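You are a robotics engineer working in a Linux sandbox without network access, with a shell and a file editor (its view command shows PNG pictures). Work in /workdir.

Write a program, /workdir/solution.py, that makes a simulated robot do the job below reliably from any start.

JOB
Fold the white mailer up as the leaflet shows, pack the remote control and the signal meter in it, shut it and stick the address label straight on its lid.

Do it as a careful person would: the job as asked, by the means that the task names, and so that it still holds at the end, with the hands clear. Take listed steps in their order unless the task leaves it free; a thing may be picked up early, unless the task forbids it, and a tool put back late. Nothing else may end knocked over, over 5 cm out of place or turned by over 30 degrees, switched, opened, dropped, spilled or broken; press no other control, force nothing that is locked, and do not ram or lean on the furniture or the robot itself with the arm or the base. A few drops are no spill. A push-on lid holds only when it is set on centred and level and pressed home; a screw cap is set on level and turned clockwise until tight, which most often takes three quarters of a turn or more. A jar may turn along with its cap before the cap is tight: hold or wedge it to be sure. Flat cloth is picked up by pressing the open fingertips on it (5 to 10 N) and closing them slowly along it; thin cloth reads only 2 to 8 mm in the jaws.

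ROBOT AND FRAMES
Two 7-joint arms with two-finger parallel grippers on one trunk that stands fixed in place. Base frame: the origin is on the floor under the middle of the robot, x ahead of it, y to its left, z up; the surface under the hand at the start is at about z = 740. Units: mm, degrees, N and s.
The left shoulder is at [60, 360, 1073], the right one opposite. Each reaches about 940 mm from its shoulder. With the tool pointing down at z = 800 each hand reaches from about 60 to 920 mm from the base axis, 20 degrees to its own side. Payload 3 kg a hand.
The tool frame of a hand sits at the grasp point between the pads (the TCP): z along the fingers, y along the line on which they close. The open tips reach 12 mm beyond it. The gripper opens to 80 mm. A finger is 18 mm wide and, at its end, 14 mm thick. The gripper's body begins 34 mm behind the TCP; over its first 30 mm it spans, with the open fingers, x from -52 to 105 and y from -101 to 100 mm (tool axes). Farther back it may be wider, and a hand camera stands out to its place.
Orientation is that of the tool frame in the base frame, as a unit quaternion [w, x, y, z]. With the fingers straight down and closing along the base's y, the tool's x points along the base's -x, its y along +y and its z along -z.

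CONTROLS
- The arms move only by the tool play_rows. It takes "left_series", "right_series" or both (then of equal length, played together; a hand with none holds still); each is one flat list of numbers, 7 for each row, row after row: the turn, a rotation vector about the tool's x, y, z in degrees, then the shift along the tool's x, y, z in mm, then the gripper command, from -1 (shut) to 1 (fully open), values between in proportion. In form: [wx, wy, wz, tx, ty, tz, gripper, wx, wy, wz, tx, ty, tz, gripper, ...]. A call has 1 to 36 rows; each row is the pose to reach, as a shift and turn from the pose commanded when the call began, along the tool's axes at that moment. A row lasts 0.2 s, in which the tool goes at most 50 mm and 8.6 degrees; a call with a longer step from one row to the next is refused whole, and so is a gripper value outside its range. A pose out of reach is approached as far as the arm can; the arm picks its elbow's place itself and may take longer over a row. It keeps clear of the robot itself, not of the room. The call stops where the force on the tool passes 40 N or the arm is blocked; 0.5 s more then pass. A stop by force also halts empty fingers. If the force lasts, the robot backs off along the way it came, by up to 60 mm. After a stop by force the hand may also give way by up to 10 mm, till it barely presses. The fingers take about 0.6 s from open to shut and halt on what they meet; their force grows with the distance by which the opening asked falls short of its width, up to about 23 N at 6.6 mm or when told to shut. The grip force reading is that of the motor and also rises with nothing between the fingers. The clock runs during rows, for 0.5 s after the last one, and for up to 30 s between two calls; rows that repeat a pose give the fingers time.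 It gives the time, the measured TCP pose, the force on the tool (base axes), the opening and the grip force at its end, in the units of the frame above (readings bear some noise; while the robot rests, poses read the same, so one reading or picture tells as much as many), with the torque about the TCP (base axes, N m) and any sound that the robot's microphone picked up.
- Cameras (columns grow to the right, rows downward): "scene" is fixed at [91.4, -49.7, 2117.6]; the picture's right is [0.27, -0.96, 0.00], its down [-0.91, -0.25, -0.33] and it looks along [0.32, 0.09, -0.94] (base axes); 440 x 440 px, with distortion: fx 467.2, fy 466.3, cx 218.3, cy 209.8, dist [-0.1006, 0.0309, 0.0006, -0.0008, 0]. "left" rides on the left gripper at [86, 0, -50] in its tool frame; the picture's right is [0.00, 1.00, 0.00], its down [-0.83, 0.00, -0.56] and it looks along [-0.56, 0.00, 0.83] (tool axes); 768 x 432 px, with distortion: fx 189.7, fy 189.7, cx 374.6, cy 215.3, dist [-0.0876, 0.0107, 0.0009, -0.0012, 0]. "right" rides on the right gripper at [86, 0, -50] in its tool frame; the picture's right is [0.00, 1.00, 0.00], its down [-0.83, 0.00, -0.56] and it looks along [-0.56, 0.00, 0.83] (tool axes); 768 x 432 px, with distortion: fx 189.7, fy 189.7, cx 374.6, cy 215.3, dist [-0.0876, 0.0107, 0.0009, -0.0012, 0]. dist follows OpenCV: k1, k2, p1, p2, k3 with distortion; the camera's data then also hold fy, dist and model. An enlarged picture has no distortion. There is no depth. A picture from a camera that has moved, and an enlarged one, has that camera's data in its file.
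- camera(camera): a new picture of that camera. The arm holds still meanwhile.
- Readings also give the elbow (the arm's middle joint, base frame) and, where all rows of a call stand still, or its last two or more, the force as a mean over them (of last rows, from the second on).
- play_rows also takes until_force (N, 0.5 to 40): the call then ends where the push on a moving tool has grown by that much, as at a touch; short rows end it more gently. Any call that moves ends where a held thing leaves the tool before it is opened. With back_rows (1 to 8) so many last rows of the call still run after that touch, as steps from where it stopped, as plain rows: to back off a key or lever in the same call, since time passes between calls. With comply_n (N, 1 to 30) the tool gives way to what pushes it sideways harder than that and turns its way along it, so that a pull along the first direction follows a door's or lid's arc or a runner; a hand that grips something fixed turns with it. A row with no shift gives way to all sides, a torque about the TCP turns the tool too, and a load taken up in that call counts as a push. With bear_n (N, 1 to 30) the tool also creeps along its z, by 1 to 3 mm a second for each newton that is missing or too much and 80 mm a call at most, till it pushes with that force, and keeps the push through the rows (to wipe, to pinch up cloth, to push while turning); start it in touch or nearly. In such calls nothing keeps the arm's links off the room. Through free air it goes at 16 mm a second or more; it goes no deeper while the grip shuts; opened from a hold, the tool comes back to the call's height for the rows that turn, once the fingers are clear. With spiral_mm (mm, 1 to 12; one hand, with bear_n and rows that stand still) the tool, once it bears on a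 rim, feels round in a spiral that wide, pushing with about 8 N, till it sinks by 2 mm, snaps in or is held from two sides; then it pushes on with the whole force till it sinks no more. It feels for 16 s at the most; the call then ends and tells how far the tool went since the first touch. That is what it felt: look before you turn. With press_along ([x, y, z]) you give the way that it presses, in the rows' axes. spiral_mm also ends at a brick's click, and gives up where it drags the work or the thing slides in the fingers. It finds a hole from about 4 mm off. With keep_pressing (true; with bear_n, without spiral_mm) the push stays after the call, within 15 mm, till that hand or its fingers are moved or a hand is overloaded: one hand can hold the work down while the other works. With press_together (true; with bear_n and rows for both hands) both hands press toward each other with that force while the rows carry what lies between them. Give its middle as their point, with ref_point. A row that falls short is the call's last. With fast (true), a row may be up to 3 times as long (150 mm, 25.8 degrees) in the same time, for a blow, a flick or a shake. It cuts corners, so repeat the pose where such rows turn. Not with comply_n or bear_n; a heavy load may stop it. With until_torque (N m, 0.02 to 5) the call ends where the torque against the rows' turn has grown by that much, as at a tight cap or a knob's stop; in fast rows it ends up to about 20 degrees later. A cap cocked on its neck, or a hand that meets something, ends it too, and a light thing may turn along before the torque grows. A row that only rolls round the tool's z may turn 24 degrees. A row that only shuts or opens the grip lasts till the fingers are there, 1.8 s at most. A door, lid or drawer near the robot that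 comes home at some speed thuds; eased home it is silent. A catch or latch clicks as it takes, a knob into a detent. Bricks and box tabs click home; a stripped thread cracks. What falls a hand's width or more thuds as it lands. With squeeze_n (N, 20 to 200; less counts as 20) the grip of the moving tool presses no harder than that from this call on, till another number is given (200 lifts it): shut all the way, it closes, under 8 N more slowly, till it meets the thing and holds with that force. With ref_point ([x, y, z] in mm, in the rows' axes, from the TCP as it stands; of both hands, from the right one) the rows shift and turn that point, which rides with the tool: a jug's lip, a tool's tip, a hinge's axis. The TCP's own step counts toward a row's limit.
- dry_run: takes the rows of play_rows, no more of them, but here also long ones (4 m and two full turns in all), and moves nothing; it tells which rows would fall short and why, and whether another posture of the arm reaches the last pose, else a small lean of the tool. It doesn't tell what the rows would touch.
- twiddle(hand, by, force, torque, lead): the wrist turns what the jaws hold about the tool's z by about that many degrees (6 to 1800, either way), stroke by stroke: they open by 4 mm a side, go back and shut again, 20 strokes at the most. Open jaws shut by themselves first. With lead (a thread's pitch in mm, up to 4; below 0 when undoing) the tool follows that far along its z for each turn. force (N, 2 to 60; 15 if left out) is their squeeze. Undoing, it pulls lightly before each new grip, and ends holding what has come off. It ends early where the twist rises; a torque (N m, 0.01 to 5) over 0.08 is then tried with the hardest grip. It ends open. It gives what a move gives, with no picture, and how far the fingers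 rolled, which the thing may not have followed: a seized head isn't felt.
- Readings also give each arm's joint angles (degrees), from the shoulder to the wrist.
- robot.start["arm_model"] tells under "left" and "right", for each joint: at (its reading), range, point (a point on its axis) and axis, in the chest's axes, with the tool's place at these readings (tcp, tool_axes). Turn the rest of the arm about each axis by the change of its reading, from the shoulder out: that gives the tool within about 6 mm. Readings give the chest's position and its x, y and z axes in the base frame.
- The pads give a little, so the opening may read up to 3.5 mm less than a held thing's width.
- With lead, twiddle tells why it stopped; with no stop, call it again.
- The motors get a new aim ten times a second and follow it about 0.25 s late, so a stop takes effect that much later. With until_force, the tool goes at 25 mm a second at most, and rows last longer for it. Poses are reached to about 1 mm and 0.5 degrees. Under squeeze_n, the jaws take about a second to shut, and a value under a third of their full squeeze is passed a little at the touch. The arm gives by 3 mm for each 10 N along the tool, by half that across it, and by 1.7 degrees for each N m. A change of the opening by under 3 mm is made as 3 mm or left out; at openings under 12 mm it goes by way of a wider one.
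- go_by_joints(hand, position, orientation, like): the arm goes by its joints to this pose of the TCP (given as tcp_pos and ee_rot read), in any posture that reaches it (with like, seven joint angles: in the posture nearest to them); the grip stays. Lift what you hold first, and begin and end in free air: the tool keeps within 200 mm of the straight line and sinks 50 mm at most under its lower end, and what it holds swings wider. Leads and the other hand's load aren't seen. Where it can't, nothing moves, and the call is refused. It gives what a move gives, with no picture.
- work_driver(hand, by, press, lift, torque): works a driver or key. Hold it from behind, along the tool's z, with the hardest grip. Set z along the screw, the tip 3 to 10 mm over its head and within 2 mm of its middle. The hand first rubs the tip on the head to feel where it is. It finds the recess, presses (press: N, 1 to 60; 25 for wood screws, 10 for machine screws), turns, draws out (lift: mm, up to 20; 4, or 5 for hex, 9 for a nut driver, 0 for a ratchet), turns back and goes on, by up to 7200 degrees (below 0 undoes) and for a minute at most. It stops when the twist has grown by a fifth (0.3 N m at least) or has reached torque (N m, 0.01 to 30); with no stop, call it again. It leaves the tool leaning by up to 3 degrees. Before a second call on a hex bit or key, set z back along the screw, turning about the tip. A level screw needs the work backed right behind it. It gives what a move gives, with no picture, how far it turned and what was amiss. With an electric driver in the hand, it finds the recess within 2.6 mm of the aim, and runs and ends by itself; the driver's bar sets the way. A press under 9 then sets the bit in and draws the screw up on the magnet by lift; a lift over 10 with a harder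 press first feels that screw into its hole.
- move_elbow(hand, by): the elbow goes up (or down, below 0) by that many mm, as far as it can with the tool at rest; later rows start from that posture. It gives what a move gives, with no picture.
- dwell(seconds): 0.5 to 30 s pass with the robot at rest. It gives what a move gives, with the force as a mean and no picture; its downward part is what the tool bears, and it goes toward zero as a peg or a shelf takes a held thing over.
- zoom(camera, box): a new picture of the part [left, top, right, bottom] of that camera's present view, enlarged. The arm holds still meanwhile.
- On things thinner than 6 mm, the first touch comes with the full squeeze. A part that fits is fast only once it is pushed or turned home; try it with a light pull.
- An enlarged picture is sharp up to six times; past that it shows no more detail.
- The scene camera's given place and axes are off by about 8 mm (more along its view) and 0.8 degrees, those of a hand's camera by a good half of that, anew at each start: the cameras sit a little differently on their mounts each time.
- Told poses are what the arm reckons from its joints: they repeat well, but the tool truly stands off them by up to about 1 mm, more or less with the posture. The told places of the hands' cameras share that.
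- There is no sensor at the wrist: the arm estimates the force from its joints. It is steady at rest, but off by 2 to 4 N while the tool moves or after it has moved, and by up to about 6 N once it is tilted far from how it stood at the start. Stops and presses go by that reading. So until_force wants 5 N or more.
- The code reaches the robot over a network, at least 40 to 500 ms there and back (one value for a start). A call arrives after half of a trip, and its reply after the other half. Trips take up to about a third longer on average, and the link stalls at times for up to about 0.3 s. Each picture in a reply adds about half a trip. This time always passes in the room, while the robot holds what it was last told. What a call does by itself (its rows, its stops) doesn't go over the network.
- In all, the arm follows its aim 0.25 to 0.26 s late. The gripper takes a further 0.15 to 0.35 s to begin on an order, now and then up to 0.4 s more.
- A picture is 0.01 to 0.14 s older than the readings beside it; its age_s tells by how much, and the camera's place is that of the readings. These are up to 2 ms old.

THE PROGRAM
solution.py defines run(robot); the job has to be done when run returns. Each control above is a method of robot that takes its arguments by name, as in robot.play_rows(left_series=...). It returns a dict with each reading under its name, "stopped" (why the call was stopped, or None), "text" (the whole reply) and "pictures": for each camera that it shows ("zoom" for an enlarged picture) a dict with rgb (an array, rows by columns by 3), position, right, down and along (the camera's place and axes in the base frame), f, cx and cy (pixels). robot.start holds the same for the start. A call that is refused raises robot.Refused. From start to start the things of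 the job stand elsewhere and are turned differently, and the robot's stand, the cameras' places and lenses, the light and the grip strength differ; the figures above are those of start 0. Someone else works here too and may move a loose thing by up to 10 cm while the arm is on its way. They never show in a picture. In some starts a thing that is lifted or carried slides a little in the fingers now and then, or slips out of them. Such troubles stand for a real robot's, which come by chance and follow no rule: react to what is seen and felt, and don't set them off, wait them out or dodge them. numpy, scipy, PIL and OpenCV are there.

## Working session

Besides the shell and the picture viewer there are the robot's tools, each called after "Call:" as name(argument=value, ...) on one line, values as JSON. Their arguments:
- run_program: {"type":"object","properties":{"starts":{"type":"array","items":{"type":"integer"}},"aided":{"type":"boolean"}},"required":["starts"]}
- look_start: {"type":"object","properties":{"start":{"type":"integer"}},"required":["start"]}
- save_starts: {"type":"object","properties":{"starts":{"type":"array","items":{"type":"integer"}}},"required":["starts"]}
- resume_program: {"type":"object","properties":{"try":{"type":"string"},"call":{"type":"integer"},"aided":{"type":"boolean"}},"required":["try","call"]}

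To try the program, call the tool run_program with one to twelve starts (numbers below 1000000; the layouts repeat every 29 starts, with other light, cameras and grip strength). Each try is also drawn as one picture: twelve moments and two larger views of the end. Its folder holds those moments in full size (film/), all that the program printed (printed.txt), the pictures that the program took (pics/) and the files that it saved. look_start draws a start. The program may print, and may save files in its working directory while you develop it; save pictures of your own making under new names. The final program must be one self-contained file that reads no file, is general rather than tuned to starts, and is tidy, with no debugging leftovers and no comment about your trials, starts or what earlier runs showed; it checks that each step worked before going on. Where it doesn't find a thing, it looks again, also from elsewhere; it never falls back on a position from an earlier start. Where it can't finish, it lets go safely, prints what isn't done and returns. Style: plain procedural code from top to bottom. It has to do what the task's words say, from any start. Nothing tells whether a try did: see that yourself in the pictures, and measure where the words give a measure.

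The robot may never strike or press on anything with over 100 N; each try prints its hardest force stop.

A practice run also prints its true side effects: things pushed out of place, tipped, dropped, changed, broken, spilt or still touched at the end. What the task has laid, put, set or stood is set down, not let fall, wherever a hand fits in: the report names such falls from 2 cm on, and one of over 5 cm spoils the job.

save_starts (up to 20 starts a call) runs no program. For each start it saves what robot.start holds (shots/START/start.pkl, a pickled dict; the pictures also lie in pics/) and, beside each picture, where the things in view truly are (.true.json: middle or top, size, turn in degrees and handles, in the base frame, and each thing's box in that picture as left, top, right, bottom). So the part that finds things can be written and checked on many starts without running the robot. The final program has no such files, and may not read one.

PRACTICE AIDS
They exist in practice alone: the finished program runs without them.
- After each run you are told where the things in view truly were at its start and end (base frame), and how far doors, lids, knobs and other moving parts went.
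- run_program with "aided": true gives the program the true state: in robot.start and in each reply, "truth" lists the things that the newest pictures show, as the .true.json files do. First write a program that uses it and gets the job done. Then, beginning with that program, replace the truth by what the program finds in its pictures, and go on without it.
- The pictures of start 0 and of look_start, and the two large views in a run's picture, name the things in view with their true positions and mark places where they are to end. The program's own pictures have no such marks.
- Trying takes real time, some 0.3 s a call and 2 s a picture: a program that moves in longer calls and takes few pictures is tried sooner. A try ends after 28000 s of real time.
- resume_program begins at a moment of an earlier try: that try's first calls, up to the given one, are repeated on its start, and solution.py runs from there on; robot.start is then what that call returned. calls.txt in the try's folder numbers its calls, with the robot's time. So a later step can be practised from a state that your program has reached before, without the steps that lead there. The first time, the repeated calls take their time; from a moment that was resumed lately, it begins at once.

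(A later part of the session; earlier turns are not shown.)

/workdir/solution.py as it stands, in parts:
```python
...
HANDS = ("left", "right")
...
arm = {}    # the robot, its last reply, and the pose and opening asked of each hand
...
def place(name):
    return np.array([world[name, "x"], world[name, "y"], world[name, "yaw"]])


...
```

```bash
cd /workdir && sed -n 1,135p src/e_fold.py; ls; python dev/endchk.py 134
```

```text
# ---------------------------------------------------------------- sliding the mailer about

def in_corner(where, corner, axes, gap, z):
    """Shut fingers in a corner between an ear and a side wall of the flat blank."""
    half = abs(spin(where[2]).T @ axes)[:2, :2] @ (9, 13)
    return at(*corner * (half + (140.2, 53.8) + gap), z, axes, 0, where=where)


def slide_blank(grips, path):
    """Carry the blank along between fingers that stand in two opposite corners, just clear of the table."""
    def both(places, *spots):
        return {hand: [in_corner(where, *grip, gap, table[hand] + z) for where in places for gap, z in spots]
                for hand, grip in grips.items()}

    bring_hands({hand: in_corner(path[0], *grip, 5, 170) for hand, grip in grips.items()})
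    table = feel_table({hand: in_corner(path[0], *grip, 5, 0) for hand, grip in grips.items()})
    move(both(path[:1], (5, 1.5), (2.2, 1.5)), mm=2.5)
    move(both(path, (2.2, 1.5)), mm=4.5)
    move(both(path[-1:], (2.2, 1.5), (5.5, 2), (5.5, 6), (5.5, 60)), mm=20)
    set_place("box", path[-1])


def wall_grip(hand, z=38, opening=0, where=None, u=64):
    """Fingers astride the standing front wall."""
    return at(SIDE[hand] * u, -53, z, tool(mirrored(hand, 0), 18, mirrored(hand, 180), where), opening, where=where)


def pinch_card(hand):
    if jaws(hand, 0, 5) < 1.0:
        raise Trouble("the card was not between the fingers")


def lead_card(hand, way, mm):
    if not go(hand, *way, mm=mm):
        raise Trouble("the card slipped out of the fingers")


def drag(path):
    """Take the mailer along a path by its front wall, with an arm that is neither cramped nor stretched there."""
    def ease(hand):
        spans = [np.linalg.norm((wall_grip(hand, where=where, u=100)[0] - SHOULDER[hand])[:2]) for where in path]
        return min(400 + (hand == "right"), min(spans), 1070 - max(spans))

    hand = max(HANDS, key=ease)
    bring_hands({hand: wall_grip(hand, 170, 26, u=30), OTHER[hand]: aside(OTHER[hand])})
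    go(hand, wall_grip(hand, 75, 26, u=30))
    go(hand, wall_grip(hand, 42, 26, u=30), mm=10)
    pinch_card(hand)
    lead_card(hand, [wall_grip(hand, 42, where=where, u=30) for where in path], 15)
    set_place("box", path[-1])
    jaws(hand, 22)
    go(hand, wall_grip(hand, 90, 22, u=30), mm=20)


def make_ready(stage, shunned=()):
    """Bring the mailer to a place with room for a stage, and move loose things out of that room."""
    facing = mirrored(world["front hand"], 0) if stage == "lid" else -90
    nudges = 0
    for _ in range(12):
        start = np.append(place("box")[:2], facing + wrap(world["box", "yaw"] - facing))
        goal = work_place(stage, start, facing, shunned)
        near = np.all(abs(goal - start) < (18, 18, 6))
        if near and nudges > 2:
            goal = start
        path, plan = [], None
        if world["front"] < 60 and np.any(goal != start):
            plan = plan_slide(start, goal + near * np.sign(goal - start) * PLAY)
            path = [where for _, places in plan for where in places]
        elif np.any(goal != start):
            path = between(start, (*goal[:2], start[2] + wrap(goal[2] - start[2])))
        taken = room_taken(stage, goal, path)
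        in_the_way = [name for name in loose_items() if np.any(taken & covered([footprint(name)], place(name)))]
        if not in_the_way and not path:
            return
        try:
            if in_the_way:
                park(in_the_way[0], taken)
            elif plan:
                slide_blank(*plan[0])
            else:
                drag(path)
        except (Trouble, arm["robot"].Refused) as trouble:
            recover(trouble)
        nudges += near and not in_the_way
        look({})
    raise Trouble("the mailer could not be brought to a free place")


# ---------------------------------------------------------------- creasing the flat flaps

def on_flap(angle, radius, above):
    """Distance from the crease and height of a point by a flap that stands at an angle."""
    return radius * unit(angle) + above * unit(angle + 90) + (0, 1.5)


def flap_finger(u, v, azimuth, camera, lean=0):
    """Gives the poses that put the outer corner of the leading finger at a distance from a crease and a height."""
    axes = leaning(camera, lean)
    lead = -np.sign(along_box(axes[:, 1])[:2] @ unit(azimuth))

    def finger(distance, z, opening=0):
        return lowest_at(*(distance * unit(azimuth) + (u, v)), z, axes, opening, lead * (opening / 2 + 13))
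    return finger


def hold_down(hand, u, v, axes, against=(0, 0), opening=80, newtons=28):
    """Pin the card to the table with open fingers, leaning against the push that is to come."""
    for z, mm in ((40, 40), (9, 11), (3, 2)):
        go(hand, lowest_at(u, v, z, axes, opening), mm=mm)
    bear(hand, newtons)
    bear(hand, newtons, spin(world["box", "yaw"]) @ np.append((force(hand)[:2] - against) / 3.5, 0), rows=3)


def pry_up(fingers, length, angles, lower=0.0):
    """Push on the edges of flaps and take them up by friction, so that they stay a little off the table.

    For a flap that lies very flat, the fingers may meet its edge a little lower.
    """
    def edge(hand, radius, part, sink=0):
        distance, z = on_flap(np.interp(part, (0, 1), (np.clip(angles[hand] - 5, 0, 25), 51)), radius, -0.5)
        return fingers[hand](distance, table[hand] + z - sink)

    def through(*spots):
        return {hand: [edge(hand, *spot) for spot in spots] for hand in fingers}

    table = feel_table({hand: finger(length + 6, 0) for hand, finger in fingers.items()})
    if min(angles.values()) > 13:
        return
    move(through((length + 5, 0, lower), (length + 2, 0, lower)), mm=2.5)
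    radius = length - edge_on(through(*[(length - step, 0, lower + 0.3 + 0.2 * step) for step in range(7)]), 8.5)
    move(through(*[(radius, part) for part in np.linspace(0.06, 1, 13)]), mm=9)
    if min(np.linalg.norm(measured(hand)[0] - arm[hand][0]) for hand in fingers) < 1.5:
        raise Trouble("a flap slipped off the finger")
dev
geo.py
mk.py
mk.sh
pics
runs
shots
solution.py
src
start0
```

View /tmp/end_134.png

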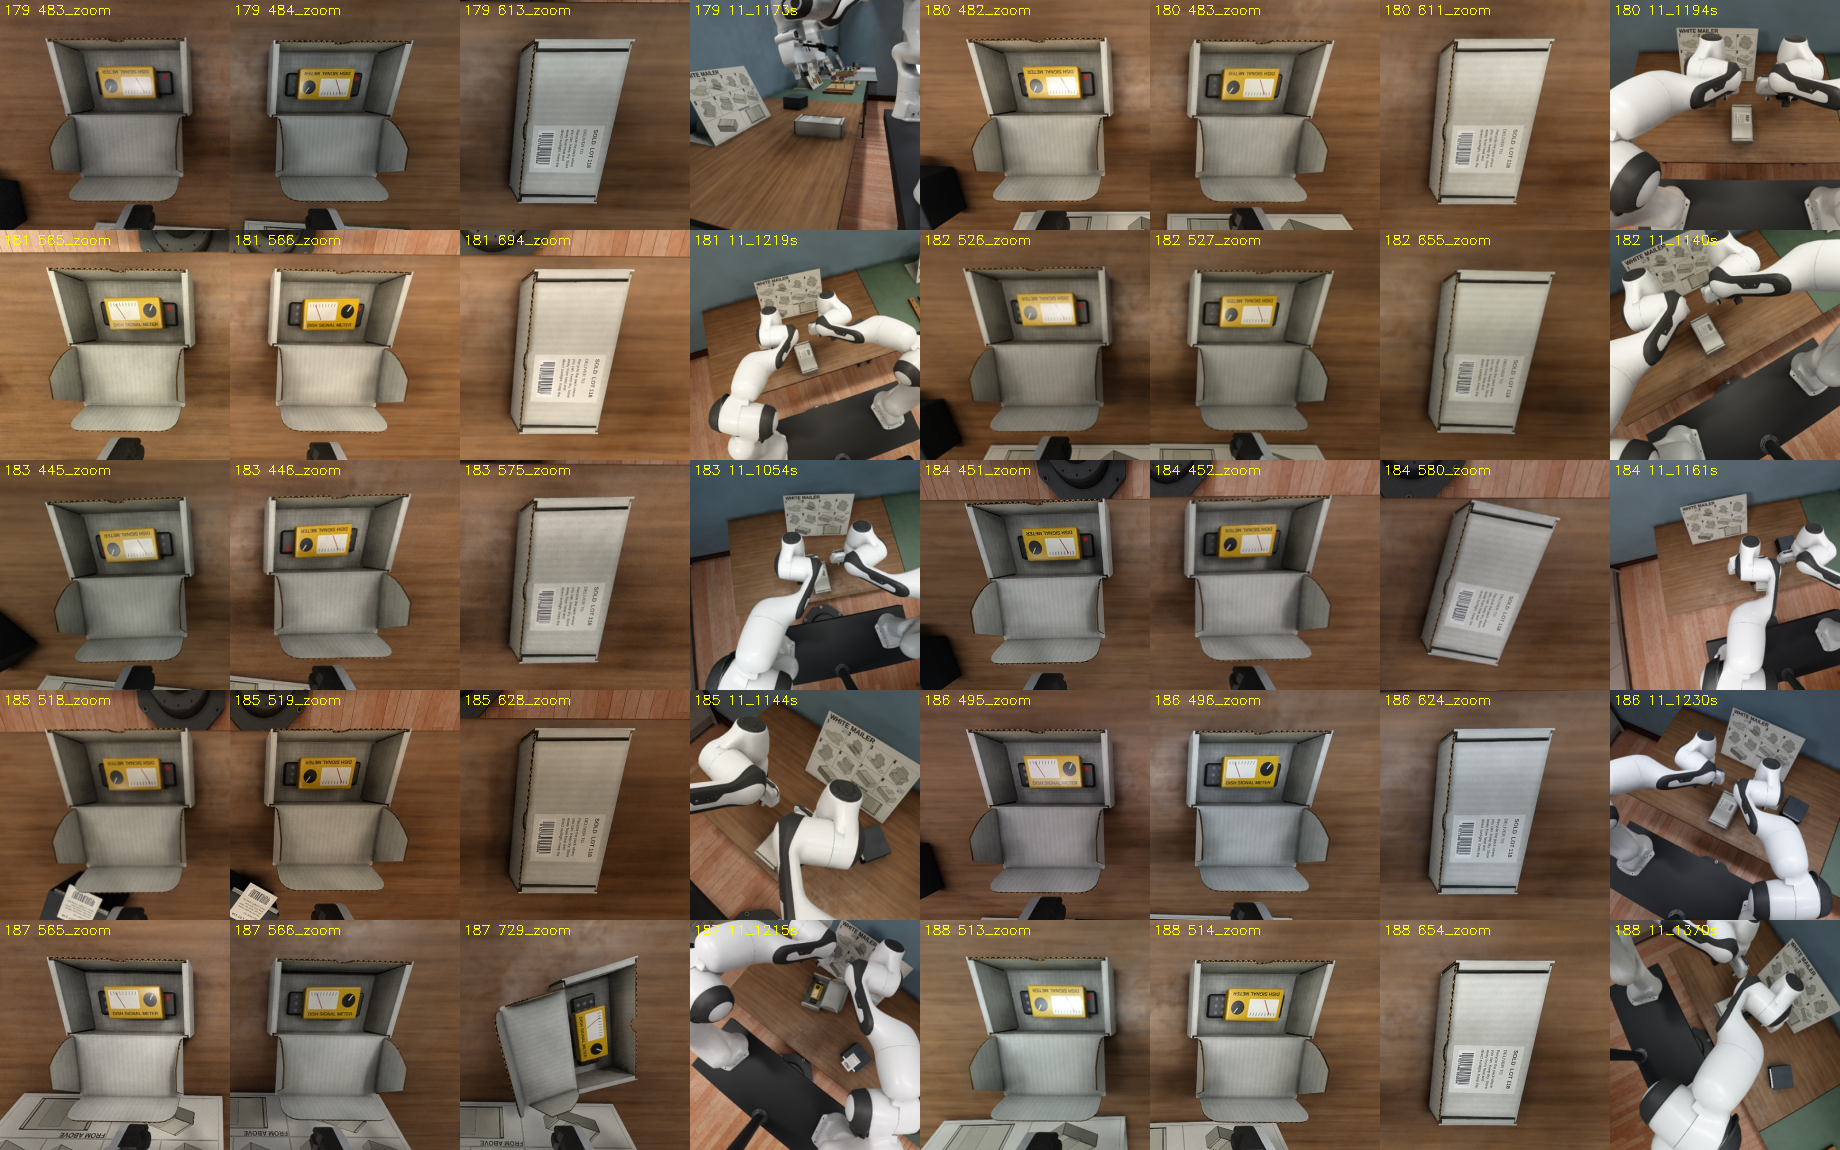

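```bash
cd /workdir && ls runs | tail -5; ls runs/134* | head -30; cat dev/endchk.py; for d in runs/134*185*; do cat $d/printed.txt; tail -40 $d/calls.txt | cut -c1-220; done
```

```text
134_start184
134_start185
134_start186
134_start187
134_start188
runs/134_start179:
calls.txt
film
film.png
pics
printed.txt
solution.py

runs/134_start180:
calls.txt
film
film.png
pics
printed.txt
solution.py

runs/134_start181:
calls.txt
film
film.png
pics
printed.txt
solution.py

runs/134_start182:
calls.txt
film
film.png
pics
printed.txt
import sys,glob,cv2,numpy as np,json
run=sys.argv[1]; rows=[]
for d in sorted(glob.glob(f'/workdir/runs/{run}_start*')):
    fs=sorted(glob.glob(d+'/pics/*zoom.png'),key=lambda f:int(f.split('/')[-1].split('_')[0]))
    best=[]
    for i,f in enumerate(fs):
        im=cv2.imread(f); h=cv2.cvtColor(im,cv2.COLOR_BGR2HSV)
        y=((h[...,0]>18)&(h[...,0]<38)&(h[...,1]>150)&(h[...,2]>60)).astype(np.uint8)
        y=cv2.morphologyEx(y,cv2.MORPH_OPEN,np.ones((3,3)))
        if y.mean()<0.002: continue
        ring=cv2.dilate(y,np.ones((121,121)))-cv2.dilate(y,np.ones((41,41)))
        w=((h[...,1]<70)&(h[...,2]>60))[ring>0].mean()
        if w>0.5 and i>len(fs)/2: best.append(i)
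    k=best[0] if best else len(fs)-12
    pick=[fs[k],fs[k+1],fs[-1],sorted(glob.glob(d+'/film/*'))[-1]]
    row=[]
    for f in pick:
        im=cv2.imread(f); H,W=im.shape[:2]; s=min(H,W); im=im[(H-s)//2:(H+s)//2,(W-s)//2:(W+s)//2]
        im=cv2.resize(im,(230,230),interpolation=cv2.INTER_AREA)
        cv2.putText(im,d.split('start')[-1]+' '+f.split('/')[-1][:8],(3,14),0,0.45,(0,255,255),1); row.append(im)
    rows.append(np.hstack(row))
if len(rows)%2: rows.append(rows[0]*0)
cv2.imwrite(f'/tmp/end_{run}.png',np.vstack([np.hstack(rows[i:i+2]) for i in range(0,len(rows),2)]))
Trouble: a move was stopped: stopped in row 7 (right hand): the force on the tool passed its limit at 40 N (the readings are from after the stop) (hand on the other arm); the commanded pose is now the measured one
Trouble: the right arm found no way
The mailer is folded, packed, shut and labelled.
528 1068.6 s go_by_joints
529 1073.5 s go_by_joints
530 1075.5 s play_rows
531 1077.6 s play_rows
532 1082.3 s play_rows
533 1085.8 s play_rows
534 1088.2 s play_rows
535 1093.3 s go_by_joints
536 1095.5 s go_by_joints
537 1096.5 s play_rows
538 1096.7 s zoom
539 1098.9 s play_rows
540 1100.3 s play_rows
541 1102.2 s play_rows
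542 1105.6 s play_rows
543 1107.7 s play_rows
544 1109.5 s play_rows
545 1111.0 s play_rows
546 1117.0 s play_rows
547 1118.9 s play_rows
548 1120.1 s play_rows
549 1121.4 s play_rows
550 1122.3 s play_rows
551 1126.3 s go_by_joints
552 1128.8 s go_by_joints
553 1130.8 s play_rows
554 1130.9 s zoom
555 1131.2 s zoom
556 1131.6 s zoom
557 1132.8 s go_by_joints
558 1134.2 s go_by_joints
559 1135.4 s go_by_joints
560 1136.6 s go_by_joints
561 1137.9 s go_by_joints
562 1139.5 s go_by_joints
563 1141.7 s go_by_joints
564 1143.0 s play_rows
565 1143.1 s zoom
566 1143.3 s zoom
567 1143.8 s zoom
```

```bash
cd /workdir && cat > /tmp/probe.py <<'EOF'
import numpy as np
def run(robot):
    s=robot.start
    for k,v in s.items():
        if k not in('pictures','text','arm_model','truth'): print(k,v)
    robot.camera(camera='scene'); robot.camera(camera='left'); robot.camera(camera='right')
EOF
cp /tmp/probe.py solution.py; python dev/fake.py 11 13 23 5
```

```text
The mailer is folded, packed, shut and labelled.
11 t=971 S0=[ 470.  184. -100.] D1=[ 470.   80. -100.] ROLLr=[ 470.   80. -100.] ROLLl=[ 470.   80. -100.] right (36, 0, -1)=2 D5=[518. 168.   0.] make_ready:reachl=6 right (45, 0, 1)=2 press_label:arms=6
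The mailer is folded, packed, shut and labelled.
13 t=1167 park remote=[396. 472.   7.] park meter=[588. 472.  39.] S2=[ 467.  213. -196.] S3=[438. 104. -90.] D4=[358. 128. -90.] D5=[462. 168. -90.] D6=[518. 152. -80.] ROLLr=[518. 152. -80.] D8=[454.  96. -90.] ROLLl=[454.  96. -90.] left (36, 0, -1)=2 D11=[454. 240. 180.] left (45, 0, -1)=2
The mailer is folded, packed, shut and labelled.
23 t=1092 park meter=[604. 408. 104.] S1=[432.  65. -25.] S2=[438.  80. -90.] D3=[358. 112. -90.] D4=[470. 136. -90.] D5=[502. 120. -80.] ROLLr=[502. 120. -80.] ROLLl=[502. 120. -80.] right (54, 45, 1)=2 D9=[470. 120.   0.]
The mailer is folded, packed, shut and labelled.
5 t=1016 S0=[390.  16. -90.] park meter=[620. 392. -18.] D2=[446.  16. -90.] ROLLr=[446.  16. -90.] ROLLl=[446.  16. -90.] right (38, 15, -1)=2 D6=[446.  16.   0.] right (38, -15, 1)=2
```

Call:
resume_program(try="134_start185", call=547)

```text
start 185: the program ran to its end; ended at 1120 s after 3 calls; force stops 1, the hardest at 40 N; side effects: post label is still touched; picture: runs/135_start185/film.png
truly, at the start (base frame, mm): white mailer middle [553.0, 176.0, 741.0], turned -114.0 degrees; remote control middle [772.0, 422.0, 748.0], turned 70.0 degrees; white mailer inside top [557.0, 174.0, 743.0], turned -114.0 degrees; signal meter middle [564.0, 462.0, 748.0], turned -13.0 degrees; address label middle [700.0, -87.0, 815.0], turned -122.0 degrees; white mailer left front ear middle [527.0, 313.0, 741.0], turned to -0.0 degrees (shut 90.0, open 0.0); white mailer right inner wall middle [476.0, 2.0, 741.0], turned to -0.0 degrees (shut 90.0, open 0.0); white mailer right wall top middle [489.0, 31.0, 741.0], turned to -0.0 degrees (shut 90.0, open 0.0); white mailer right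 outer wall middle [502.0, 61.0, 741.0], turned to -0.0 degrees (shut 90.0, open 0.0); white mailer left inner wall middle [630.0, 350.0, 741.0], turned to -0.0 degrees (shut 90.0, open 0.0); white mailer left wall top middle [617.0, 321.0, 741.0], turned to -0.0 degrees (shut 90.0, open 0.0); white mailer left outer wall middle [604.0, 291.0, 741.0], turned to -0.0 degrees (shut 90.0, open 0.0); white mailer right back ear middle [579.0, 38.0, 741.0], turned to 0.0 degrees (shut 90.0, open 0.0); white mailer right front ear middle [434.0, 103.0, 741.0], turned to -0.0 degrees (shut 90.0, open 0.0); white mailer front wall middle [479.0, 209.0, 741.0], turned to 0.0 degrees (shut 90.0, open 0.0); white mailer right lid wing middle [657.0, 14.0, 741.0], turned to 0.0 degrees (shut 90.0, open 0.0)
truly, at the end (base frame, mm): white mailer middle [518.0, 164.0, 741.0], turned 0.0 degrees; address label middle [541.0, 164.0, 803.0], turned 0.0 degrees; white mailer lid middle [518.0, 164.0, 798.0], turned to 91.5 degrees (shut 90.0, open 0.0); white mailer back wall middle [518.0, 215.0, 771.0], turned to 91.2 degrees (shut 90.0, open 0.0); white mailer right wall top middle [611.0, 164.0, 800.0], turned to 90.7 degrees (shut 90.0, open 0.0); white mailer right inner wall middle [607.0, 164.0, 772.0], turned to 88.6 degrees (shut 90.0, open 0.0); white mailer right outer wall middle [614.0, 164.0, 771.0], turned to 89.5 degrees (shut 90.0, open 0.0); white mailer tuck flap middle [518.0, 115.0, 770.0], turned to 88.0 degrees (shut 90.0, open 0.0); white mailer front wall middle [518.0, 112.0, 771.0], turned to 89.3 degrees (shut 90.0, open 0.0); white mailer left lid wing middle [433.0, 165.0, 777.0], turned to 89.0 degrees (shut 90.0, open 0.0); white mailer left wall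 top middle [425.0, 164.0, 800.0], turned to 93.5 degrees (shut 90.0, open 0.0); white mailer left back ear middle [425.0, 192.0, 769.0], turned to 89.5 degrees (shut 90.0, open 0.0); white mailer left inner wall middle [429.0, 164.0, 771.0], turned to 85.8 degrees (shut 90.0, open 0.0); white mailer left outer wall middle [422.0, 164.0, 771.0], turned to 89.5 degrees (shut 90.0, open 0.0); label feeder middle [735.0, -109.0, 777.0], turned -122.0 degrees; leaflet middle [948.0, 108.0, 873.0], turned -89.0 degrees
truly, parts that move: white mailer left front ear turns from 90 (shut) to 0 (open) degrees: -0 at the start, -28.8 to 144.8 on the way, 89.4 at the end; white mailer right inner wall turns from 90 (shut) to 0 (open) degrees: -0 at the start, -0 to 118.3 on the way, 88.6 at the end; white mailer right wall top turns from 90 (shut) to 0 (open) degrees: -0 at the start, -0.4 to 91.7 on the way, 90.7 at the end; white mailer right outer wall turns from 90 (shut) to 0 (open) degrees: -0 at the start, -0 to 90.5 on the way, 89.5 at the end; white mailer left inner wall turns from 90 (shut) to 0 (open) degrees: -0 at the start, -0 to 109.4 on the way, 85.8 at the end; white mailer left wall top turns from 90 (shut) to 0 (open) degrees: -0 at the start, -0.4 to 98.2 on the way, 93.5 at the end; white mailer left outer wall turns from 90 (shut) to 0 (open) degrees: -0 at the start, -0.5 to 90.4 on the way, 89.5 at the end; white mailer right back ear turns from 90 (shut) to 0 (open) degrees: 0 at the start, -35.4 to 147.5 on the way, 89.5 at the end
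stopped None
clock 1118.9
left_tcp_pos [542.1, 197.0, 817.5]
left_ee_rot [0.275, 0.65, 0.655, -0.269]
left_wrist_force [2.3, -3.4, 16.7]
left_wrist_torque [0.31, 0.24, 0.0]
left_width 19.5
left_finger_force 0.0
left_joint angles [11.6, 23.6, -2.8, 131.9, 76.3, 47.3, -146.3]
left_elbow [259.0, 323.0, 1329.9]
right_tcp_pos [540.7, 35.0, 918.1]
right_ee_rot [0.0, -0.001, 0.924, 0.383]
right_wrist_force [2.8, 1.4, 0.5]
right_wrist_torque [-0.3, 0.42, 0.19]
right_width 12.4
right_finger_force 0.1
right_joint angles [36.4, 20.1, -1.9, 120.9, 77.6, 37.2, -30.0]
right_elbow [211.0, -252.0, 1342.1]
right joints allow a turn about the tool's z of [150.0, -180.0]
chest position [-0.2, 0.1, 1072.9]
chest axes [[1.0, 0.0, 0.0002], [0.0, 1.0, 0.0], [-0.0002, 0.0, 1.0]]
stops so far 1, the hardest at 40 N
```

```bash
cd /workdir && grep -n "aside(" src/*.py; cat src/f_pack.py
```

```text
src/c_look.py:19:def aside(hand, by=340):
src/c_look.py:32:        travel(second, aside(second))
src/e_fold.py:47:    bring_hands({hand: wall_grip(hand, 170, 26, u=30), OTHER[hand]: aside(OTHER[hand])})
src/f_pack.py:23:    rest = aside(idle)
src/f_pack.py:25:        idle, hand, rest = hand, idle, aside(hand, 720)
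src/g_label.py:106:        bring_hands({"left": aside("left"), "right": watching("right", np.clip(x - 50, 370, 640), y, 270)})
src/g_label.py:176:    bring_hands({OTHER[hand]: aside(OTHER[hand]), hand: at(LABEL_U, 30, 170, axes, 30)})


# ---------------------------------------------------------------- the remote control and the meter

def item_grip(where, camera, z, opening=0, roll=0):
    return at(0, 0, z, tool(camera, roll, 90, where), opening, where=where)


def hindrance(name, camera, things):
    """How deep a hand that takes an item would be in some other things."""
    return intrusion(heights(things), item_grip(place(name), camera, 6, SIZES[name][1] + 24))


def camera_side(hand, name):
    """The azimuth of the end of an item at which a hand's camera has more room, on the hand's own side if may be."""
    sides = (0, 180) if SIDE[hand] * unit(world[name, "yaw"])[1] < 0 else (180, 0)
    return min(sides, key=lambda camera: hindrance(name, camera, ("box", "label", "leaflet")))


def sight_item(name):
    """Bring the nearer hand over an item, unless its arm would be cramped, and see where that lies. Gives the hand."""
    idle, hand = HANDS if world[name, "y"] < world["box", "y"] else HANDS[::-1]
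    rest = aside(idle)
    if np.linalg.norm(place(name)[:2] - SHOULDER[hand][:2]) < 270:
        idle, hand, rest = hand, idle, aside(hand, 720)
    bring_hands({hand: item_grip(place(name), camera_side(hand, name), 200, 80), idle: rest})
    if relocate(hand, name) == np.inf:
        search_for(name)
    return hand


def pick_up(hand, name):
    """Take an item from the table by its long sides. Gives the side of it on which the camera is."""
    breadth = SIZES[name][1]
    for _ in range(4):
        camera = camera_side(hand, name)
        if hindrance(name, camera, ("box",)):
            raise Trouble(f"the {name} lies too near the mailer")
        if wrist_roll(hand, item_grip(place(name), camera, 75)) > 60:
            rise()
            travel(hand, item_grip(place(name), camera, 200, 80))
        go(hand, item_grip(place(name), camera, 75, 80), mm=25)
        moved = relocate(hand, name)
        if moved < 12:
            break
        if moved == np.inf:
            search_for(name)
    else:
        raise Trouble(f"the {name} does not lie still")
    camera = min((0, 180), key=lambda side: np.linalg.norm(tool(side, where=place(name)) - arm[hand][1]))
    go(hand, item_grip(place(name), camera, 32, breadth + 22), mm=12)
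    if not go(hand, item_grip(place(name), camera, 6, breadth + 22), mm=5, until_force=9):
        raise Trouble(f"a finger came down on something by the {name}")
    if abs(jaws(hand, 0, 6) - breadth) > 4:
        raise Trouble(f"the {name} was not between the fingers")
    arm["holding"] = (hand, place(name), camera)
    carry(hand, name, item_grip(place(name), camera, 40))
    return camera


def carry(hand, name, *way):
    go(hand, *way, mm=20, degrees=6)
    if abs(width(hand) - SIZES[name][1]) > 6:
        arm["holding"] = None
        raise Trouble(f"the {name} slipped out of the fingers")


def set_down(hand, where, camera):
    go(hand, item_grip(where, camera, 40), mm=20, degrees=6)
    go(hand, item_grip(where, camera, 5), mm=3, until_force=7)
    arm["holding"] = None
    jaws(hand, width(hand) + 16)
    go(hand, shifted(hand, (0, 0, 60)), mm=20)


def search_for(name):
    """Look over the whole table for a thing that is not where it was."""
    rise()
    for x in (420, 560):
        bring_hands({hand: watching(hand, x, 30 - SIDE[hand] * 280, 400) for hand in HANDS})
        if find([wide_view(hand) for hand in HANDS], name):
            return
    raise Trouble(f"the {name} was not found")


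def park(name, taken):
    """Lay an item down on the nearest free part of the table."""
    hand = sight_item(name)
    camera, start = pick_up(hand, name), place(name)
    things = ["label", "leaflet", *(other for other in loose_items() if other != name)]
    busy = taken | (heights(["box", *things]) > 0) | ~on_table(15) | (abs(GRID[..., 1]) < 310)
    room = cv2.distanceTransform(np.uint8(~busy), cv2.DIST_L2, 5) * CELL
    top, outline = heights(["box", *things]), rim(footprint(name), 10)[0][:, :2]
    options = []
    for middle in GRID[::4, ::4][room[::4, ::4] > 30]:
        for swing in (0, 45, -45, 90, -90):
            where = np.array([*middle, start[2] + swing])
            gap = under(room, laid(outline, where)).min()
            options.append((np.linalg.norm(middle - start[:2]) + abs(swing) / 2 + 12 * max(0, 40 - gap), *where))
    for _, *where in sorted(options):
        pose = item_grip(where, camera, 6, 80)
        if within_reach(hand, pose) and wrist_roll(hand, pose) < 130 and not intrusion(top, pose):
            carry(hand, name, item_grip(start, camera, 130), item_grip(where, camera, 130))
            set_down(hand, where, camera)
            set_place(name, where)
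            return
    raise Trouble(f"there is no free place for the {name}")


def draw_away(name):
    """Drag the box from an item that lies too near it for a hand."""
    start = place("box")
    places = start + [(x, y, 0) for x in range(-100, 101, 20) for y in range(-160, 161, 20)]
    spots = spread_over(filled([(rectangle(-96, 96, -55, 180), 0)]), places)
    gaps = np.linalg.norm(spots - place(name)[:2], axis=-1).min(axis=1)
    cost = np.linalg.norm(places - start, axis=1) + 5 * np.maximum(0, 120 - gaps) + crowding("packing", places, 12)
    drag(between(start, places[np.argmin(cost)]))
    look({})


def pack(name):
    """Lower an item lengthwise into the box, till it or the palm is just short of touching."""
    hand = sight_item(name)
    if hindrance(name, camera_side(hand, name), ("box",)):
        draw_away(name)
        hand = sight_item(name)
    camera, where = pick_up(hand, name), place("box")
    inside, beside = mirrored(hand, 0), (*laid((SIDE[hand] * 190, 0), where), where[2])
    z = 31 if world["packed"] else 19.5
    carry(hand, name, item_grip(place(name), camera, 135))
    if wrist_roll(hand, item_grip(beside, inside, 135)) > 120:
        travel(hand, item_grip(beside, inside, 150))
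    carry(hand, name, item_grip(beside, inside, 120))
    carry(hand, name, item_grip(where, inside, 120, roll=4), item_grip(where, inside, 80, roll=4))
    go(hand, item_grip(where, inside, z, roll=4), mm=3.5, until_force=8)
    if tip(hand)[2] > z + 14:
        raise Trouble(f"the {name} caught on the rim")
    arm["holding"] = None
    jaws(hand, SIZES[name][1] + 7)
    go(hand, shifted(hand, (0, 0, 110)), mm=15)


def lies_inside(name):
    """Whether the remote's black or the meter's yellow shows over the floor of the box."""
    red, green, blue = np.hstack([tones_over(hand, (-64, 64), (-30, 40), 19) for hand in HANDS])
    return np.mean(red < 0.5 if name == "remote" else green > 1.1 * blue) > 0.03


# ---------------------------------------------------------------- the lid

def on_lid(swing, radius, tuck=0, further=0, above=1.5):
    """(v, z) by the outside of the lid, or further on by the tuck flap. The swing is 0 laid back and 180 shut."""
    return (52.5, 60.5) + radius * unit(swing) + further * unit(swing + tuck) + above * unit(swing + tuck - 90)


def fence(azimuth, distance, z=36):
    """Open fingers that lean in on the front or the back wall."""
    return at(*(distance + 3) * unit(azimuth), z, leaning(azimuth, 45), 80, (-6, 0, 9))


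def swing_lid(front, back):
    """Take the lid far over from behind, so that it stays about upright, while the other hand steadies the box."""
    pusher, holder = leaning(90, 55), leaning(270, 28)

    def behind(swing, gap=0):
        clear = 3 + gap + 14 * max(0, unit(35 - swing)[1])
        return at(0, *on_lid(swing, 86, above=1.5 + clear), pusher, 50, (np.interp(swing, (115, 135), (-6, 6)), 0, 9))

    start = np.clip(world["back"] + world["lid"], 0, 90)
    first = behind(start, 5)
    away = first[0] - 45 * pusher[:, 2] + (0, 0, -15)
    bring_hands({back: (away + (0, 0, 170), *first[1:]), front: at(0, -100, 220, holder, 60)})
    move({back: [(away, *first[1:])], front: [at(0, -100, 120, holder, 60), at(0, -51.5, 80, holder, 60)]}, mm=20)
    go(front, at(0, -51.5, 59, holder, 60), mm=2.5)
    bear(front, 18)
    if tip(front)[2] < 53:
        raise Trouble("the fingers missed the front wall")
    go(back, first, *[behind(swing) for swing in np.linspace(start, 100, 26)], mm=10)
    wait(3)
    lift_off(front, 10)
    go(front, at(0, -85, 68, holder, 80), fence(270, 75), mm=15)
    go(front, fence(270, 53.3), mm=6)
    go(back, *[behind(swing) for swing in np.linspace(100, 127, 8)], mm=10)
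    wait(2)
    go(front, fence(270, 120, 45), mm=15)
    go(back, *[behind(swing) for swing in np.linspace(127, 150, 7)], mm=10)
    wait(4)
    go(back, *[behind(swing) for swing in np.linspace(150, 70, 14)], at(0, 140, 190, pusher, 50), mm=20)
    world["lid"] = 10.0


def tuck_in(front, back):
    """Astride lid and tuck flap, fold the flap in and press the lid home; the other hand backs the box."""
    camera = mirrored(front, 180)

    def pushing(swing, roll, opening, radius=80, up=0):
        axes = tool(camera, roll, 90)
        return at(0, *(on_lid(swing, radius) + (0, up)), axes, opening,
                  (0, np.sign(along_box(axes[:, 1])[1]) * opening / 2, 12))

    def squeezing(swing, tuck):
        lid, flap = on_lid(swing, 80), on_lid(swing, 99.6, tuck, 27)
        roll = np.degrees(np.arctan2(*(lid - flap)[::-1]))
        return at(0, *(lid + flap) / 2, tool(camera, roll, 90), np.linalg.norm(lid - flap))

    start = min(world["back"] + world["lid"] - 8, 136)
    bring_hands({back: fence(90, 170, 230), front: at(0, 0, 240, tool(camera), 80)})
    move({front: [pushing(start, -8, 80, 85, 70)], back: [fence(90, 170, 130)]})
    go(front, *[pushing(swing, np.interp(swing, (90, 144), (-8, 5)), 80, np.interp(swing, (90, 144), (85, 80)))
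                for swing in np.linspace(start, 144, 16)], mm=9, degrees=5)
    # The fingers close slowly, so that the one on the lid stays in its place although they follow the arm late.
    move({front: [pushing(144, 5, opening) for opening in np.linspace(76.5, 44, 11)],
          back: [fence(90, 110, 45), *[fence(90, distance) for distance in (70, 64, 58, 53.3)]]}, mm=25)
    if width(front) > 52:
        raise Trouble("the mailer slid away under the fingers")
    go(front, *[squeezing(144, tuck) for tuck in np.linspace(min(72, world["tuck"]), 114, 11)],
       *[squeezing(144, 114)] * 4, *[squeezing(swing, 114) for swing in np.linspace(144, 157, 8)], mm=6, degrees=5)
    roll = np.degrees(np.arcsin(along_box(arm[front][1][:, 2])[1]))
    go(front, *[pushing(swing, np.interp(swing, (157, 178), (roll, -3)), np.interp(swing, (157, 166), (28, 34)))
                for swing in np.linspace(157, 187, 30)], mm=6, degrees=5, slack=20)
    wait(2)
    go(front, pushing(170, -3, 34), at(0, -40, 200, tool(camera), 34), mm=10)
    go(back, fence(90, 70), fence(90, 170, 130))
```

```bash
cd /workdir && sed -n 135,340p src/e_fold.py
```

```text
        raise Trouble("a flap slipped off the finger")
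    move({hand: [edge(hand, length + 6, 1), *[finger(length + 6, table[hand] + z) for z in (0.6 * length, 8, 2)]]
          for hand, finger in fingers.items()}, mm=12)


def sweep_over(fingers, length, angle, radius, seconds=6):
    """Take raised flaps up, fold them far over and keep them there, so that they spring back to upright."""
    def through(*spots):
        return {hand: [finger(*spot) for spot in spots] for hand, finger in fingers.items()}

    path = []
    for now in np.interp(np.linspace(0, 1, 29), (0, 0.6, 1), (12, 90, angle)):
        distance, z = on_flap(now, radius, -1.5)
        if now <= 90:
            distance, z = on_flap(now, length - 3, -1.5) - (0, np.interp(now, (45, 90), (8, length - 3 - radius)))
        path.append((distance, max(z, 2.8), np.clip((now - 40) * 1.2, 0, 80)))
    move(through(*path[:-2]), mm=7)
    edge_on(through(*np.linspace(path[-3], path[-1], 5)[1:]), 15)
    wait(seconds)
    move(through(*path[-3:-13:-2], (28, radius, 80), (28, 90, 80)), mm=20)


def raise_front_wall():
    hand = "left" if world["box", "y"] < 0 else "right"
    other, sign = OTHER[hand], SIDE[hand]
    finger, holder = flap_finger(sign * 24, -51.5, -90, mirrored(hand, 0), 22), leaning(mirrored(other, 0), 22)
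    bring_hands({hand: at(sign * 45, -130, 160, leaning(mirrored(hand, 0), 22)),
                 other: at(-sign * 60, 30, 160, holder, 80)})
    hold_down(other, -sign * 24, 30, holder, (0, 5))
    pry_up({hand: finger}, 59, {hand: world["front"]})
    lift_off(other)
    hold_down(other, -sign * 24, 125, holder, (0, 5))
    sweep_over({hand: finger}, 59, 159, 44)
    lift_off(other)


def crease_tuck():
    hand = "left" if world["box", "y"] > LEFT_FROM else "right"
    other, sign = OTHER[hand], SIDE[hand]
    finger, holder = flap_finger(sign * 24, 210.1, 90, mirrored(hand, 0), 22), leaning(mirrored(other, 0), 22)
    bring_hands({hand: at(sign * 60, 270, 160, leaning(mirrored(hand, 0), 22)),
                 other: at(-sign * 60, 90, 160, holder, 80)})
    hold_down(other, -sign * 24, 90, holder, (0, -5))
    pry_up({hand: finger}, 52.4, {hand: world["tuck"]}, 0.7)
    sweep_over({hand: finger}, 52.4, 115, 38)
    lift_off(other)


def crease_wings():
    """Both wings at once, so that the two pushes balance."""
    fingers = {hand: flap_finger(SIDE[hand] * 84.5, 170, mirrored(hand, 0), 270) for hand in HANDS}
    bring_hands({hand: finger(80, 160) for hand, finger in fingers.items()})
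    pry_up(fingers, 48.5, {hand: world[hand + " wing"] for hand in HANDS})
    sweep_over(fingers, 48.5, 152, 27)


# ---------------------------------------------------------------- standing the walls up

def wing_grip(hand, wall, lid, opening=0, above=4):
    """Fingers astride the wing on a hand's side, with the back wall and the lid at these angles to the table."""
    spot = (51.5, 1.5) + 59 * unit(wall) + 26 * unit(lid) + above * unit(lid + 90)
    outward = turn((-SIDE[hand], 0, 0), np.interp(wall, (90, 140), (0, 12)))
    return at(SIDE[hand] * 84.5, *spot, leaning(270, lid) @ outward, opening)


def raise_back_wall():
    """Carry the lid forward by a wing, keeping it about level, so that the back wall folds over the floor."""
    hand = "left" if world["box", "y"] > LEFT_FROM else "right"
    other, sign = OTHER[hand], SIDE[hand]
    holder, wall, lid = leaning(270, 24), world["back"], world["back"] + world["lid"]
    bring_hands({other: lowest_at(-sign * 150, -10, 150, leaning(270, 10), 80),
                 hand: wing_grip(hand, wall, lid, 36, 160)}, (other, ELBOW_IN))
    go(other, lowest_at(-sign * 150, -22, 40, holder, 80))
    hold_down(other, -sign * 48, -22, holder, (0, -4), newtons=27)
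    go(hand, wing_grip(hand, wall, lid, 36, 60))
    go(hand, wing_grip(hand, wall, lid, 36), mm=14)
    pinch_card(hand)
    world.update({"floor": 0.0, "back": 60.0, "lid": -65.0, "left back ear": -21.0, "right back ear": -21.0})
    lead_card(hand, [wing_grip(hand, now, np.interp(now, (0, 30, 70, 147), (0, 14, 8, 10)))
                     for now in np.linspace(wall + 5, 147, 32)], 10)
    edge_on({hand: [wing_grip(hand, now, 10) for now in (150, 153, 156, 159)]}, 15)
    wait(6)
    go(hand, *[wing_grip(hand, now, 10) for now in range(140, 89, -10)], mm=12)
    go(hand, *[wing_grip(hand, 90, 10, 30)] * 3, wing_grip(hand, 90, 10, 30, 80),
       at(sign * 140, 90, 180, tool(270), 30))
    lift_off(other, 30)
    go(other, lowest_at(-sign * 48, -26, 130, holder, 80))


def fold_ears(hand):
    """Swing the two ears on a hand's side far in, while the other hand pins the opposite side down."""
    other, sign = OTHER[hand], SIDE[hand]

    def ear(end, angle, opening=0, z=31):
        wall = world[end] - 90
        axes = leaning(mirrored(hand, -angle), 12) if end == "back" else tool(mirrored(hand, 180 + angle))
        u, v = (92.3, 51.5) + 38 * unit(-angle) - (0, 15 * np.sin(np.radians(wall)))
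        return at(sign * u, v if end == "back" else -v, z, axes, opening, (0, 0, 12))

    holder = tool(mirrored(other, 0))
    bring_hands({other: at(-sign * 200, 0, 150, holder, 64), hand: ear("back", 90, 80, 150)})
    hold_down(other, -sign * 180, 0, holder, opening=64, newtons=28)
    for end, least in (("back", 5), ("front", 12)):
        name = f"{hand} {end} ear"
        if world[name] > 65:
            continue
        start = max(least, world[name])
        go(hand, ear(end, 90, 80, 110), ear(end, start, 80, 110), ear(end, start, 80, 70))
        go(hand, ear(end, start, 80), mm=14)
        pinch_card(hand)
        lead_card(hand, [ear(end, angle) for angle in np.linspace(start, 148, 20)], 12)
        edge_on({hand: [ear(end, angle) for angle in (152, 156, 160)]}, 12)
        wait(8)
        go(hand, *[ear(end, angle) for angle in np.linspace(146, 90, 8)], *[ear(end, 90, 30)] * 3,
           ear(end, 90, 30, 110), mm=20)
    lift_off(other)


def side_finger(hand, u, z, opening=0, v=-30, tilt=0, trailing=False):
    """The pose that puts the outer corner of the finger nearer to the mailer's middle, or of the other, at a point."""
    across = SIDE[hand] * (1 if trailing else -1) * np.sign(along_box(tool(270)[:, 1])[0]) * (opening / 2 + 13)
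    return at(SIDE[hand] * u, v, z, tool(270, tilt, mirrored(hand, 180)), opening, (0, across, 12))


def note_side(hand, *angles):
    world.update(zip(SIDE_PANELS[hand], map(float, angles)))


def curl_side(hand):
    """Take a flat side up by its edge, stand its outer wall against the ears and lay its inner wall over them."""
    def finger(*spot, **more):
        return side_finger(hand, *spot, **more)

    def hem(distance, z):
        return finger(160 + distance, z)

    pry_up({hand: hem}, 57, {hand: sum(world[panel] for panel in SIDE_PANELS[hand])})
    go(hand, finger(214, 2.8), finger(210, 16), finger(204, 32, 12), finger(184, 61, 12), finger(160, 81, 12), mm=6)
    note_side(hand, 50, 10, 22)
    arc = [(95.8, 1.5) + 100.3 * unit(angle + 22.5) for angle in range(35, 93, 3)]
    go(hand, *[finger(*spot, 12) for spot in arc], *[finger(*arc[-1], 12, tilt=tilt) for tilt in range(0, 36, 5)])
    over = []
    for angle in np.linspace(142, 215, 18):
        sink = np.clip((angle - 142) / 15, 0, 1) * np.array([1.5 * unit(angle)[1], 2.5])
        spot = (95.4, 60.5) + 14.8 * unit(angle - 22) - sink
        over.append(finger(*spot, 12, tilt=max(0, 195 - angle), trailing=True))
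    go(hand, *over, finger(44, 70, 12), mm=4, degrees=5)


def roll_side(hand):
    """Roll a side wall over the ears and lock it, while the other hand holds the front wall."""
    def astride(u, z, opening, v, tilt, lean):
        return side_finger(hand, *laid((u - 95.8, z - 1.5), (95.8, 1.5, -lean)), opening, v, tilt + lean)

    other, (outer, top, inner) = OTHER[hand], (world[panel] for panel in SIDE_PANELS[hand])
    curled = outer > 30 and top + inner > 52
    lean = np.clip(86 - outer, 24, 38) if curled else 26
    above = astride(52, 150, 70, -30, 0, lean) if curled else side_finger(hand, 226, 160)
    bring_hands({other: wall_grip(other, 125, 36), hand: above}, (other, ELBOW_OUT))
    go(other, wall_grip(other, 75, 36))
    go(other, wall_grip(other, 38, 36), mm=13)
    pinch_card(other)
    if curled:
        go(hand, astride(52, 100, 70, -30, 0, lean), astride(44, 70, 70, -30, 0, lean), mm=8)
    else:
        curl_side(hand)
        go(hand, *[astride(44, 70, 12, -30, 0, now) for now in np.linspace(0, lean, 7)],
           *[astride(44, 70, 70, -30, 0, lean)] * 3)
    note_side(hand, 52, 42, 54)
    spots = [(44, 70, 70, -30, 0, lean), (47, 61, 62, -24, 7, lean), (50, 60, 36, -16, 10, 0), (54, 43, 31.5, -7, 4, 0),
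             (63, 31, 22.5, 0, 0, 0), (72, 31, 13, 0, 0, 0)]
    for stretch in zip(spots, spots[1:]):
        persist(hand, *[astride(*spot) for spot in np.linspace(*stretch, 8)[1:]], mm=4)
    seat_tab(hand)
    go(other, *[shifted(other, opening=30)] * 3, shifted(other, (0, 0, 82), 30))


def seat_tab(hand):
    """Guide the inner wall down between the fingers and press it with the palm, till its tab clicks into the floor."""
    def astride(z, opening, u, tilt=0):
        return at(SIDE[hand] * u, 0, z, tool(270, tilt, mirrored(hand, 0)), opening)

    go(hand, *[astride(31, 28, 86)] * 3, astride(22.5, 28, 86), mm=4)
    clicks = arm["clicks"]
    for play in (0.2, -0.2, 0.5, -0.6):
        go(hand, *[astride(22.5, 2 * (99 - u), u) for u in (87.5, 89, 90.5, 92)], *[astride(22.5, 0, 92.3)] * 4)
        thickness, middle = width(hand), abs(tip(hand)[0])
        if not 7.5 < thickness < 12:
            raise Trouble("the side wall did not roll over the ears")
        for gap in thickness + play - 0.35 * np.arange(4):
            go(hand, *[astride(20.5, 15, middle)] * 3)
            free, z = force(hand)[2], 12
            if jaws(hand, gap) < thickness + 0.6:
                break
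        persist(hand, *[astride(z, gap, middle)] * 3, mm=1.2, slack=30)
        z -= np.clip((25 - force(hand)[2] + free) / 2.8, 0, 4.5)
        persist(hand, *[astride(z, gap, middle)] * 5, mm=1.2, slack=30)
        z += 1
        persist(hand, *[astride(z, 15, middle + 1)] * 4, slack=30)
        for tilt in (3, 4.5, 3.5):
            z -= np.clip((22 - force(hand)[2] + free) / 3.5, -2, 2.5)
            persist(hand, *[astride(z, 15, middle + 0.7 * tilt, tilt)] * 6, mm=1.2, slack=30)
        go(hand, astride(22.5, 15, middle + 1), mm=4)
        if arm["clicks"] > clicks:
            break
    go(hand, *[astride(22.5, 40, 92.3)] * 4, astride(90, 40, 92.3))
```

```bash
cd /workdir && cat > /tmp/hook.py <<'EOF'


import traceback as _tb
_recover = recover
def recover(trouble):
    print([f.name + ":" + str(f.lineno) for f in _tb.extract_tb(trouble.__traceback__)], arm["reply"]["clock"])
    for h in HANDS:
        print(h, arm["reply"][h + "_tcp_pos"], arm["reply"][h + "_joint angles"], arm["reply"][h + "_elbow"])
    print("box", place("box").round())
    _recover(trouble)
EOF
cat /tmp/final_134.py /tmp/hook.py > solution.py
```

```text
(no output)
```

Call:
run_program(starts=[185])

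```text
start 185: the program ran to its end; ended at 1121 s after 559 calls; force stops 1, the hardest at 40 N; side effects: none; picture: runs/136_start185/film.png
truly, at the start (base frame, mm): white mailer middle [553.0, 176.0, 741.0], turned -114.0 degrees; remote control middle [772.0, 422.0, 748.0], turned 70.0 degrees; white mailer inside top [557.0, 174.0, 743.0], turned -114.0 degrees; signal meter middle [564.0, 462.0, 748.0], turned -13.0 degrees; address label middle [700.0, -87.0, 815.0], turned -122.0 degrees; white mailer left front ear middle [527.0, 313.0, 741.0], turned to -0.0 degrees (shut 90.0, open 0.0); white mailer right inner wall middle [476.0, 2.0, 741.0], turned to -0.0 degrees (shut 90.0, open 0.0); white mailer right wall top middle [489.0, 31.0, 741.0], turned to -0.0 degrees (shut 90.0, open 0.0); white mailer right outer wall middle [502.0, 61.0, 741.0], turned to -0.0 degrees (shut 90.0, open 0.0); white mailer left inner wall middle [630.0, 350.0, 741.0], turned to -0.0 degrees (shut 90.0, open 0.0); white mailer left wall top middle [617.0, 321.0, 741.0], turned to -0.0 degrees (shut 90.0, open 0.0); white mailer left outer wall middle [604.0, 291.0, 741.0], turned to -0.0 degrees (shut 90.0, open 0.0); white mailer right back ear middle [579.0, 38.0, 741.0], turned to 0.0 degrees (shut 90.0, open 0.0); white mailer right front ear middle [434.0, 103.0, 741.0], turned to -0.0 degrees (shut 90.0, open 0.0); white mailer front wall middle [479.0, 209.0, 741.0], turned to 0.0 degrees (shut 90.0, open 0.0); white mailer right lid wing middle [657.0, 14.0, 741.0], turned to 0.0 degrees (shut 90.0, open 0.0)
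truly, at the end (base frame, mm): white mailer middle [519.0, 159.0, 741.0], turned 0.0 degrees; white mailer inside top [519.0, 163.0, 743.0], turned 0.0 degrees; signal meter middle [519.0, 158.0, 767.0], turned -1.0 degrees; address label middle [541.0, 158.0, 800.0], turned 1.0 degrees; white mailer lid middle [519.0, 159.0, 798.0], turned to 91.5 degrees (shut 90.0, open 0.0); white mailer back wall middle [519.0, 210.0, 771.0], turned to 91.2 degrees (shut 90.0, open 0.0); white mailer right wall top middle [612.0, 159.0, 800.0], turned to 91.4 degrees (shut 90.0, open 0.0); white mailer front wall middle [519.0, 107.0, 771.0], turned to 89.3 degrees (shut 90.0, open 0.0); white mailer tuck flap middle [519.0, 110.0, 770.0], turned to 88.1 degrees (shut 90.0, open 0.0); white mailer right lid wing middle [603.0, 161.0, 777.0], turned to 90.2 degrees (shut 90.0, open 0.0); white mailer right inner wall middle [608.0, 159.0, 772.0], turned to 87.9 degrees (shut 90.0, open 0.0); white mailer right outer wall middle [615.0, 159.0, 771.0], turned to 89.5 degrees (shut 90.0, open 0.0); white mailer left wall top middle [426.0, 158.0, 800.0], turned to 93.8 degrees (shut 90.0, open 0.0); white mailer left front ear middle [427.0, 129.0, 770.0], turned to 89.4 degrees (shut 90.0, open 0.0); white mailer left lid wing middle [435.0, 160.0, 777.0], turned to 89.9 degrees (shut 90.0, open 0.0); white mailer left inner wall middle [430.0, 158.0, 771.0], turned to 85.4 degrees (shut 90.0, open 0.0)
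truly, parts that move: white mailer left front ear turns from 90 (shut) to 0 (open) degrees: -0 at the start, -27.8 to 144.6 on the way, 89.4 at the end; white mailer right inner wall turns from 90 (shut) to 0 (open) degrees: -0 at the start, -0 to 117.1 on the way, 87.9 at the end; white mailer right wall top turns from 90 (shut) to 0 (open) degrees: -0 at the start, -0.4 to 91.9 on the way, 91.4 at the end; white mailer right outer wall turns from 90 (shut) to 0 (open) degrees: -0 at the start, -0 to 90.5 on the way, 89.5 at the end; white mailer left inner wall turns from 90 (shut) to 0 (open) degrees: -0 at the start, -0 to 109.4 on the way, 85.4 at the end; white mailer left wall top turns from 90 (shut) to 0 (open) degrees: -0 at the start, -0.4 to 98.1 on the way, 93.8 at the end; white mailer left outer wall turns from 90 (shut) to 0 (open) degrees: -0 at the start, -0 to 90.4 on the way, 89.5 at the end; white mailer right back ear turns from 90 (shut) to 0 (open) degrees: 0 at the start, -35.5 to 147.9 on the way, 89.5 at the end
['achieve:1891', '<lambda>:1940', 'press_label:1837', 'bring_hands:774', 'travel:281'] 1114.0
left [510.5, 339.5, 999.3] [7.3, -2.9, -4.8, 130.8, 0.4, 67.2, 2.1] [125.9, 359.0, 1393.2]
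right [404.5, 3.2, 1020.1] [48.3, -5.4, -1.9, 133.4, 0.9, 50.2, -26.6] [97.0, -323.1, 1395.0]
box [520. 158.   1.]
Trouble: the right arm found no way
The mailer is folded, packed, shut and labelled.
```

```bash
cd /workdir && cp /tmp/final_134.py solution.py && python - <<'EOF'
import difflib
def load(d):
    L=[l.split() for l in open(f'runs/{d}/calls.txt') if l[0].isdigit()]
    t=[float(l[1]) for l in L]; return [(l[0],l[3],round(b-a,1)) for l,a,b in zip(L,[0]+t,t)]
A,B=load('134_start185'),load('136_start185')
ka=[(n,round(d/1.0)) for _,n,d in A]; kb=[(n,round(d/1.0)) for _,n,d in B]
za=[i for i,(a) in enumerate(A) if a[1]=='zoom' and A[i-1][1]!='zoom']; zb=[i for i,a in enumerate(B) if a[1]=='zoom' and B[i-1][1]!='zoom']
print(za); print(zb)
import numpy as np
print(np.diff(za)); print(np.diff(zb))
EOF
```

```text
[4, 7, 10, 13, 16, 33, 50, 67, 84, 126, 161, 189, 217, 251, 285, 300, 365, 413, 419, 422, 437, 445, 448, 463, 480, 503, 520, 526, 537, 553, 564]
[4, 7, 10, 13, 16, 33, 50, 67, 84, 125, 158, 186, 201, 230, 264, 298, 354, 402, 408, 411, 426, 434, 437, 452, 469, 492, 509, 515, 526, 542, 553]
[ 3  3  3  3 17 17 17 17 42 35 28 28 34 34 15 65 48  6  3 15  8  3 15 17
 23 17  6 11 16 11]
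[ 3  3  3  3 17 17 17 17 41 33 28 15 29 34 34 56 48  6  3 15  8  3 15 17
 23 17  6 11 16 11]
```

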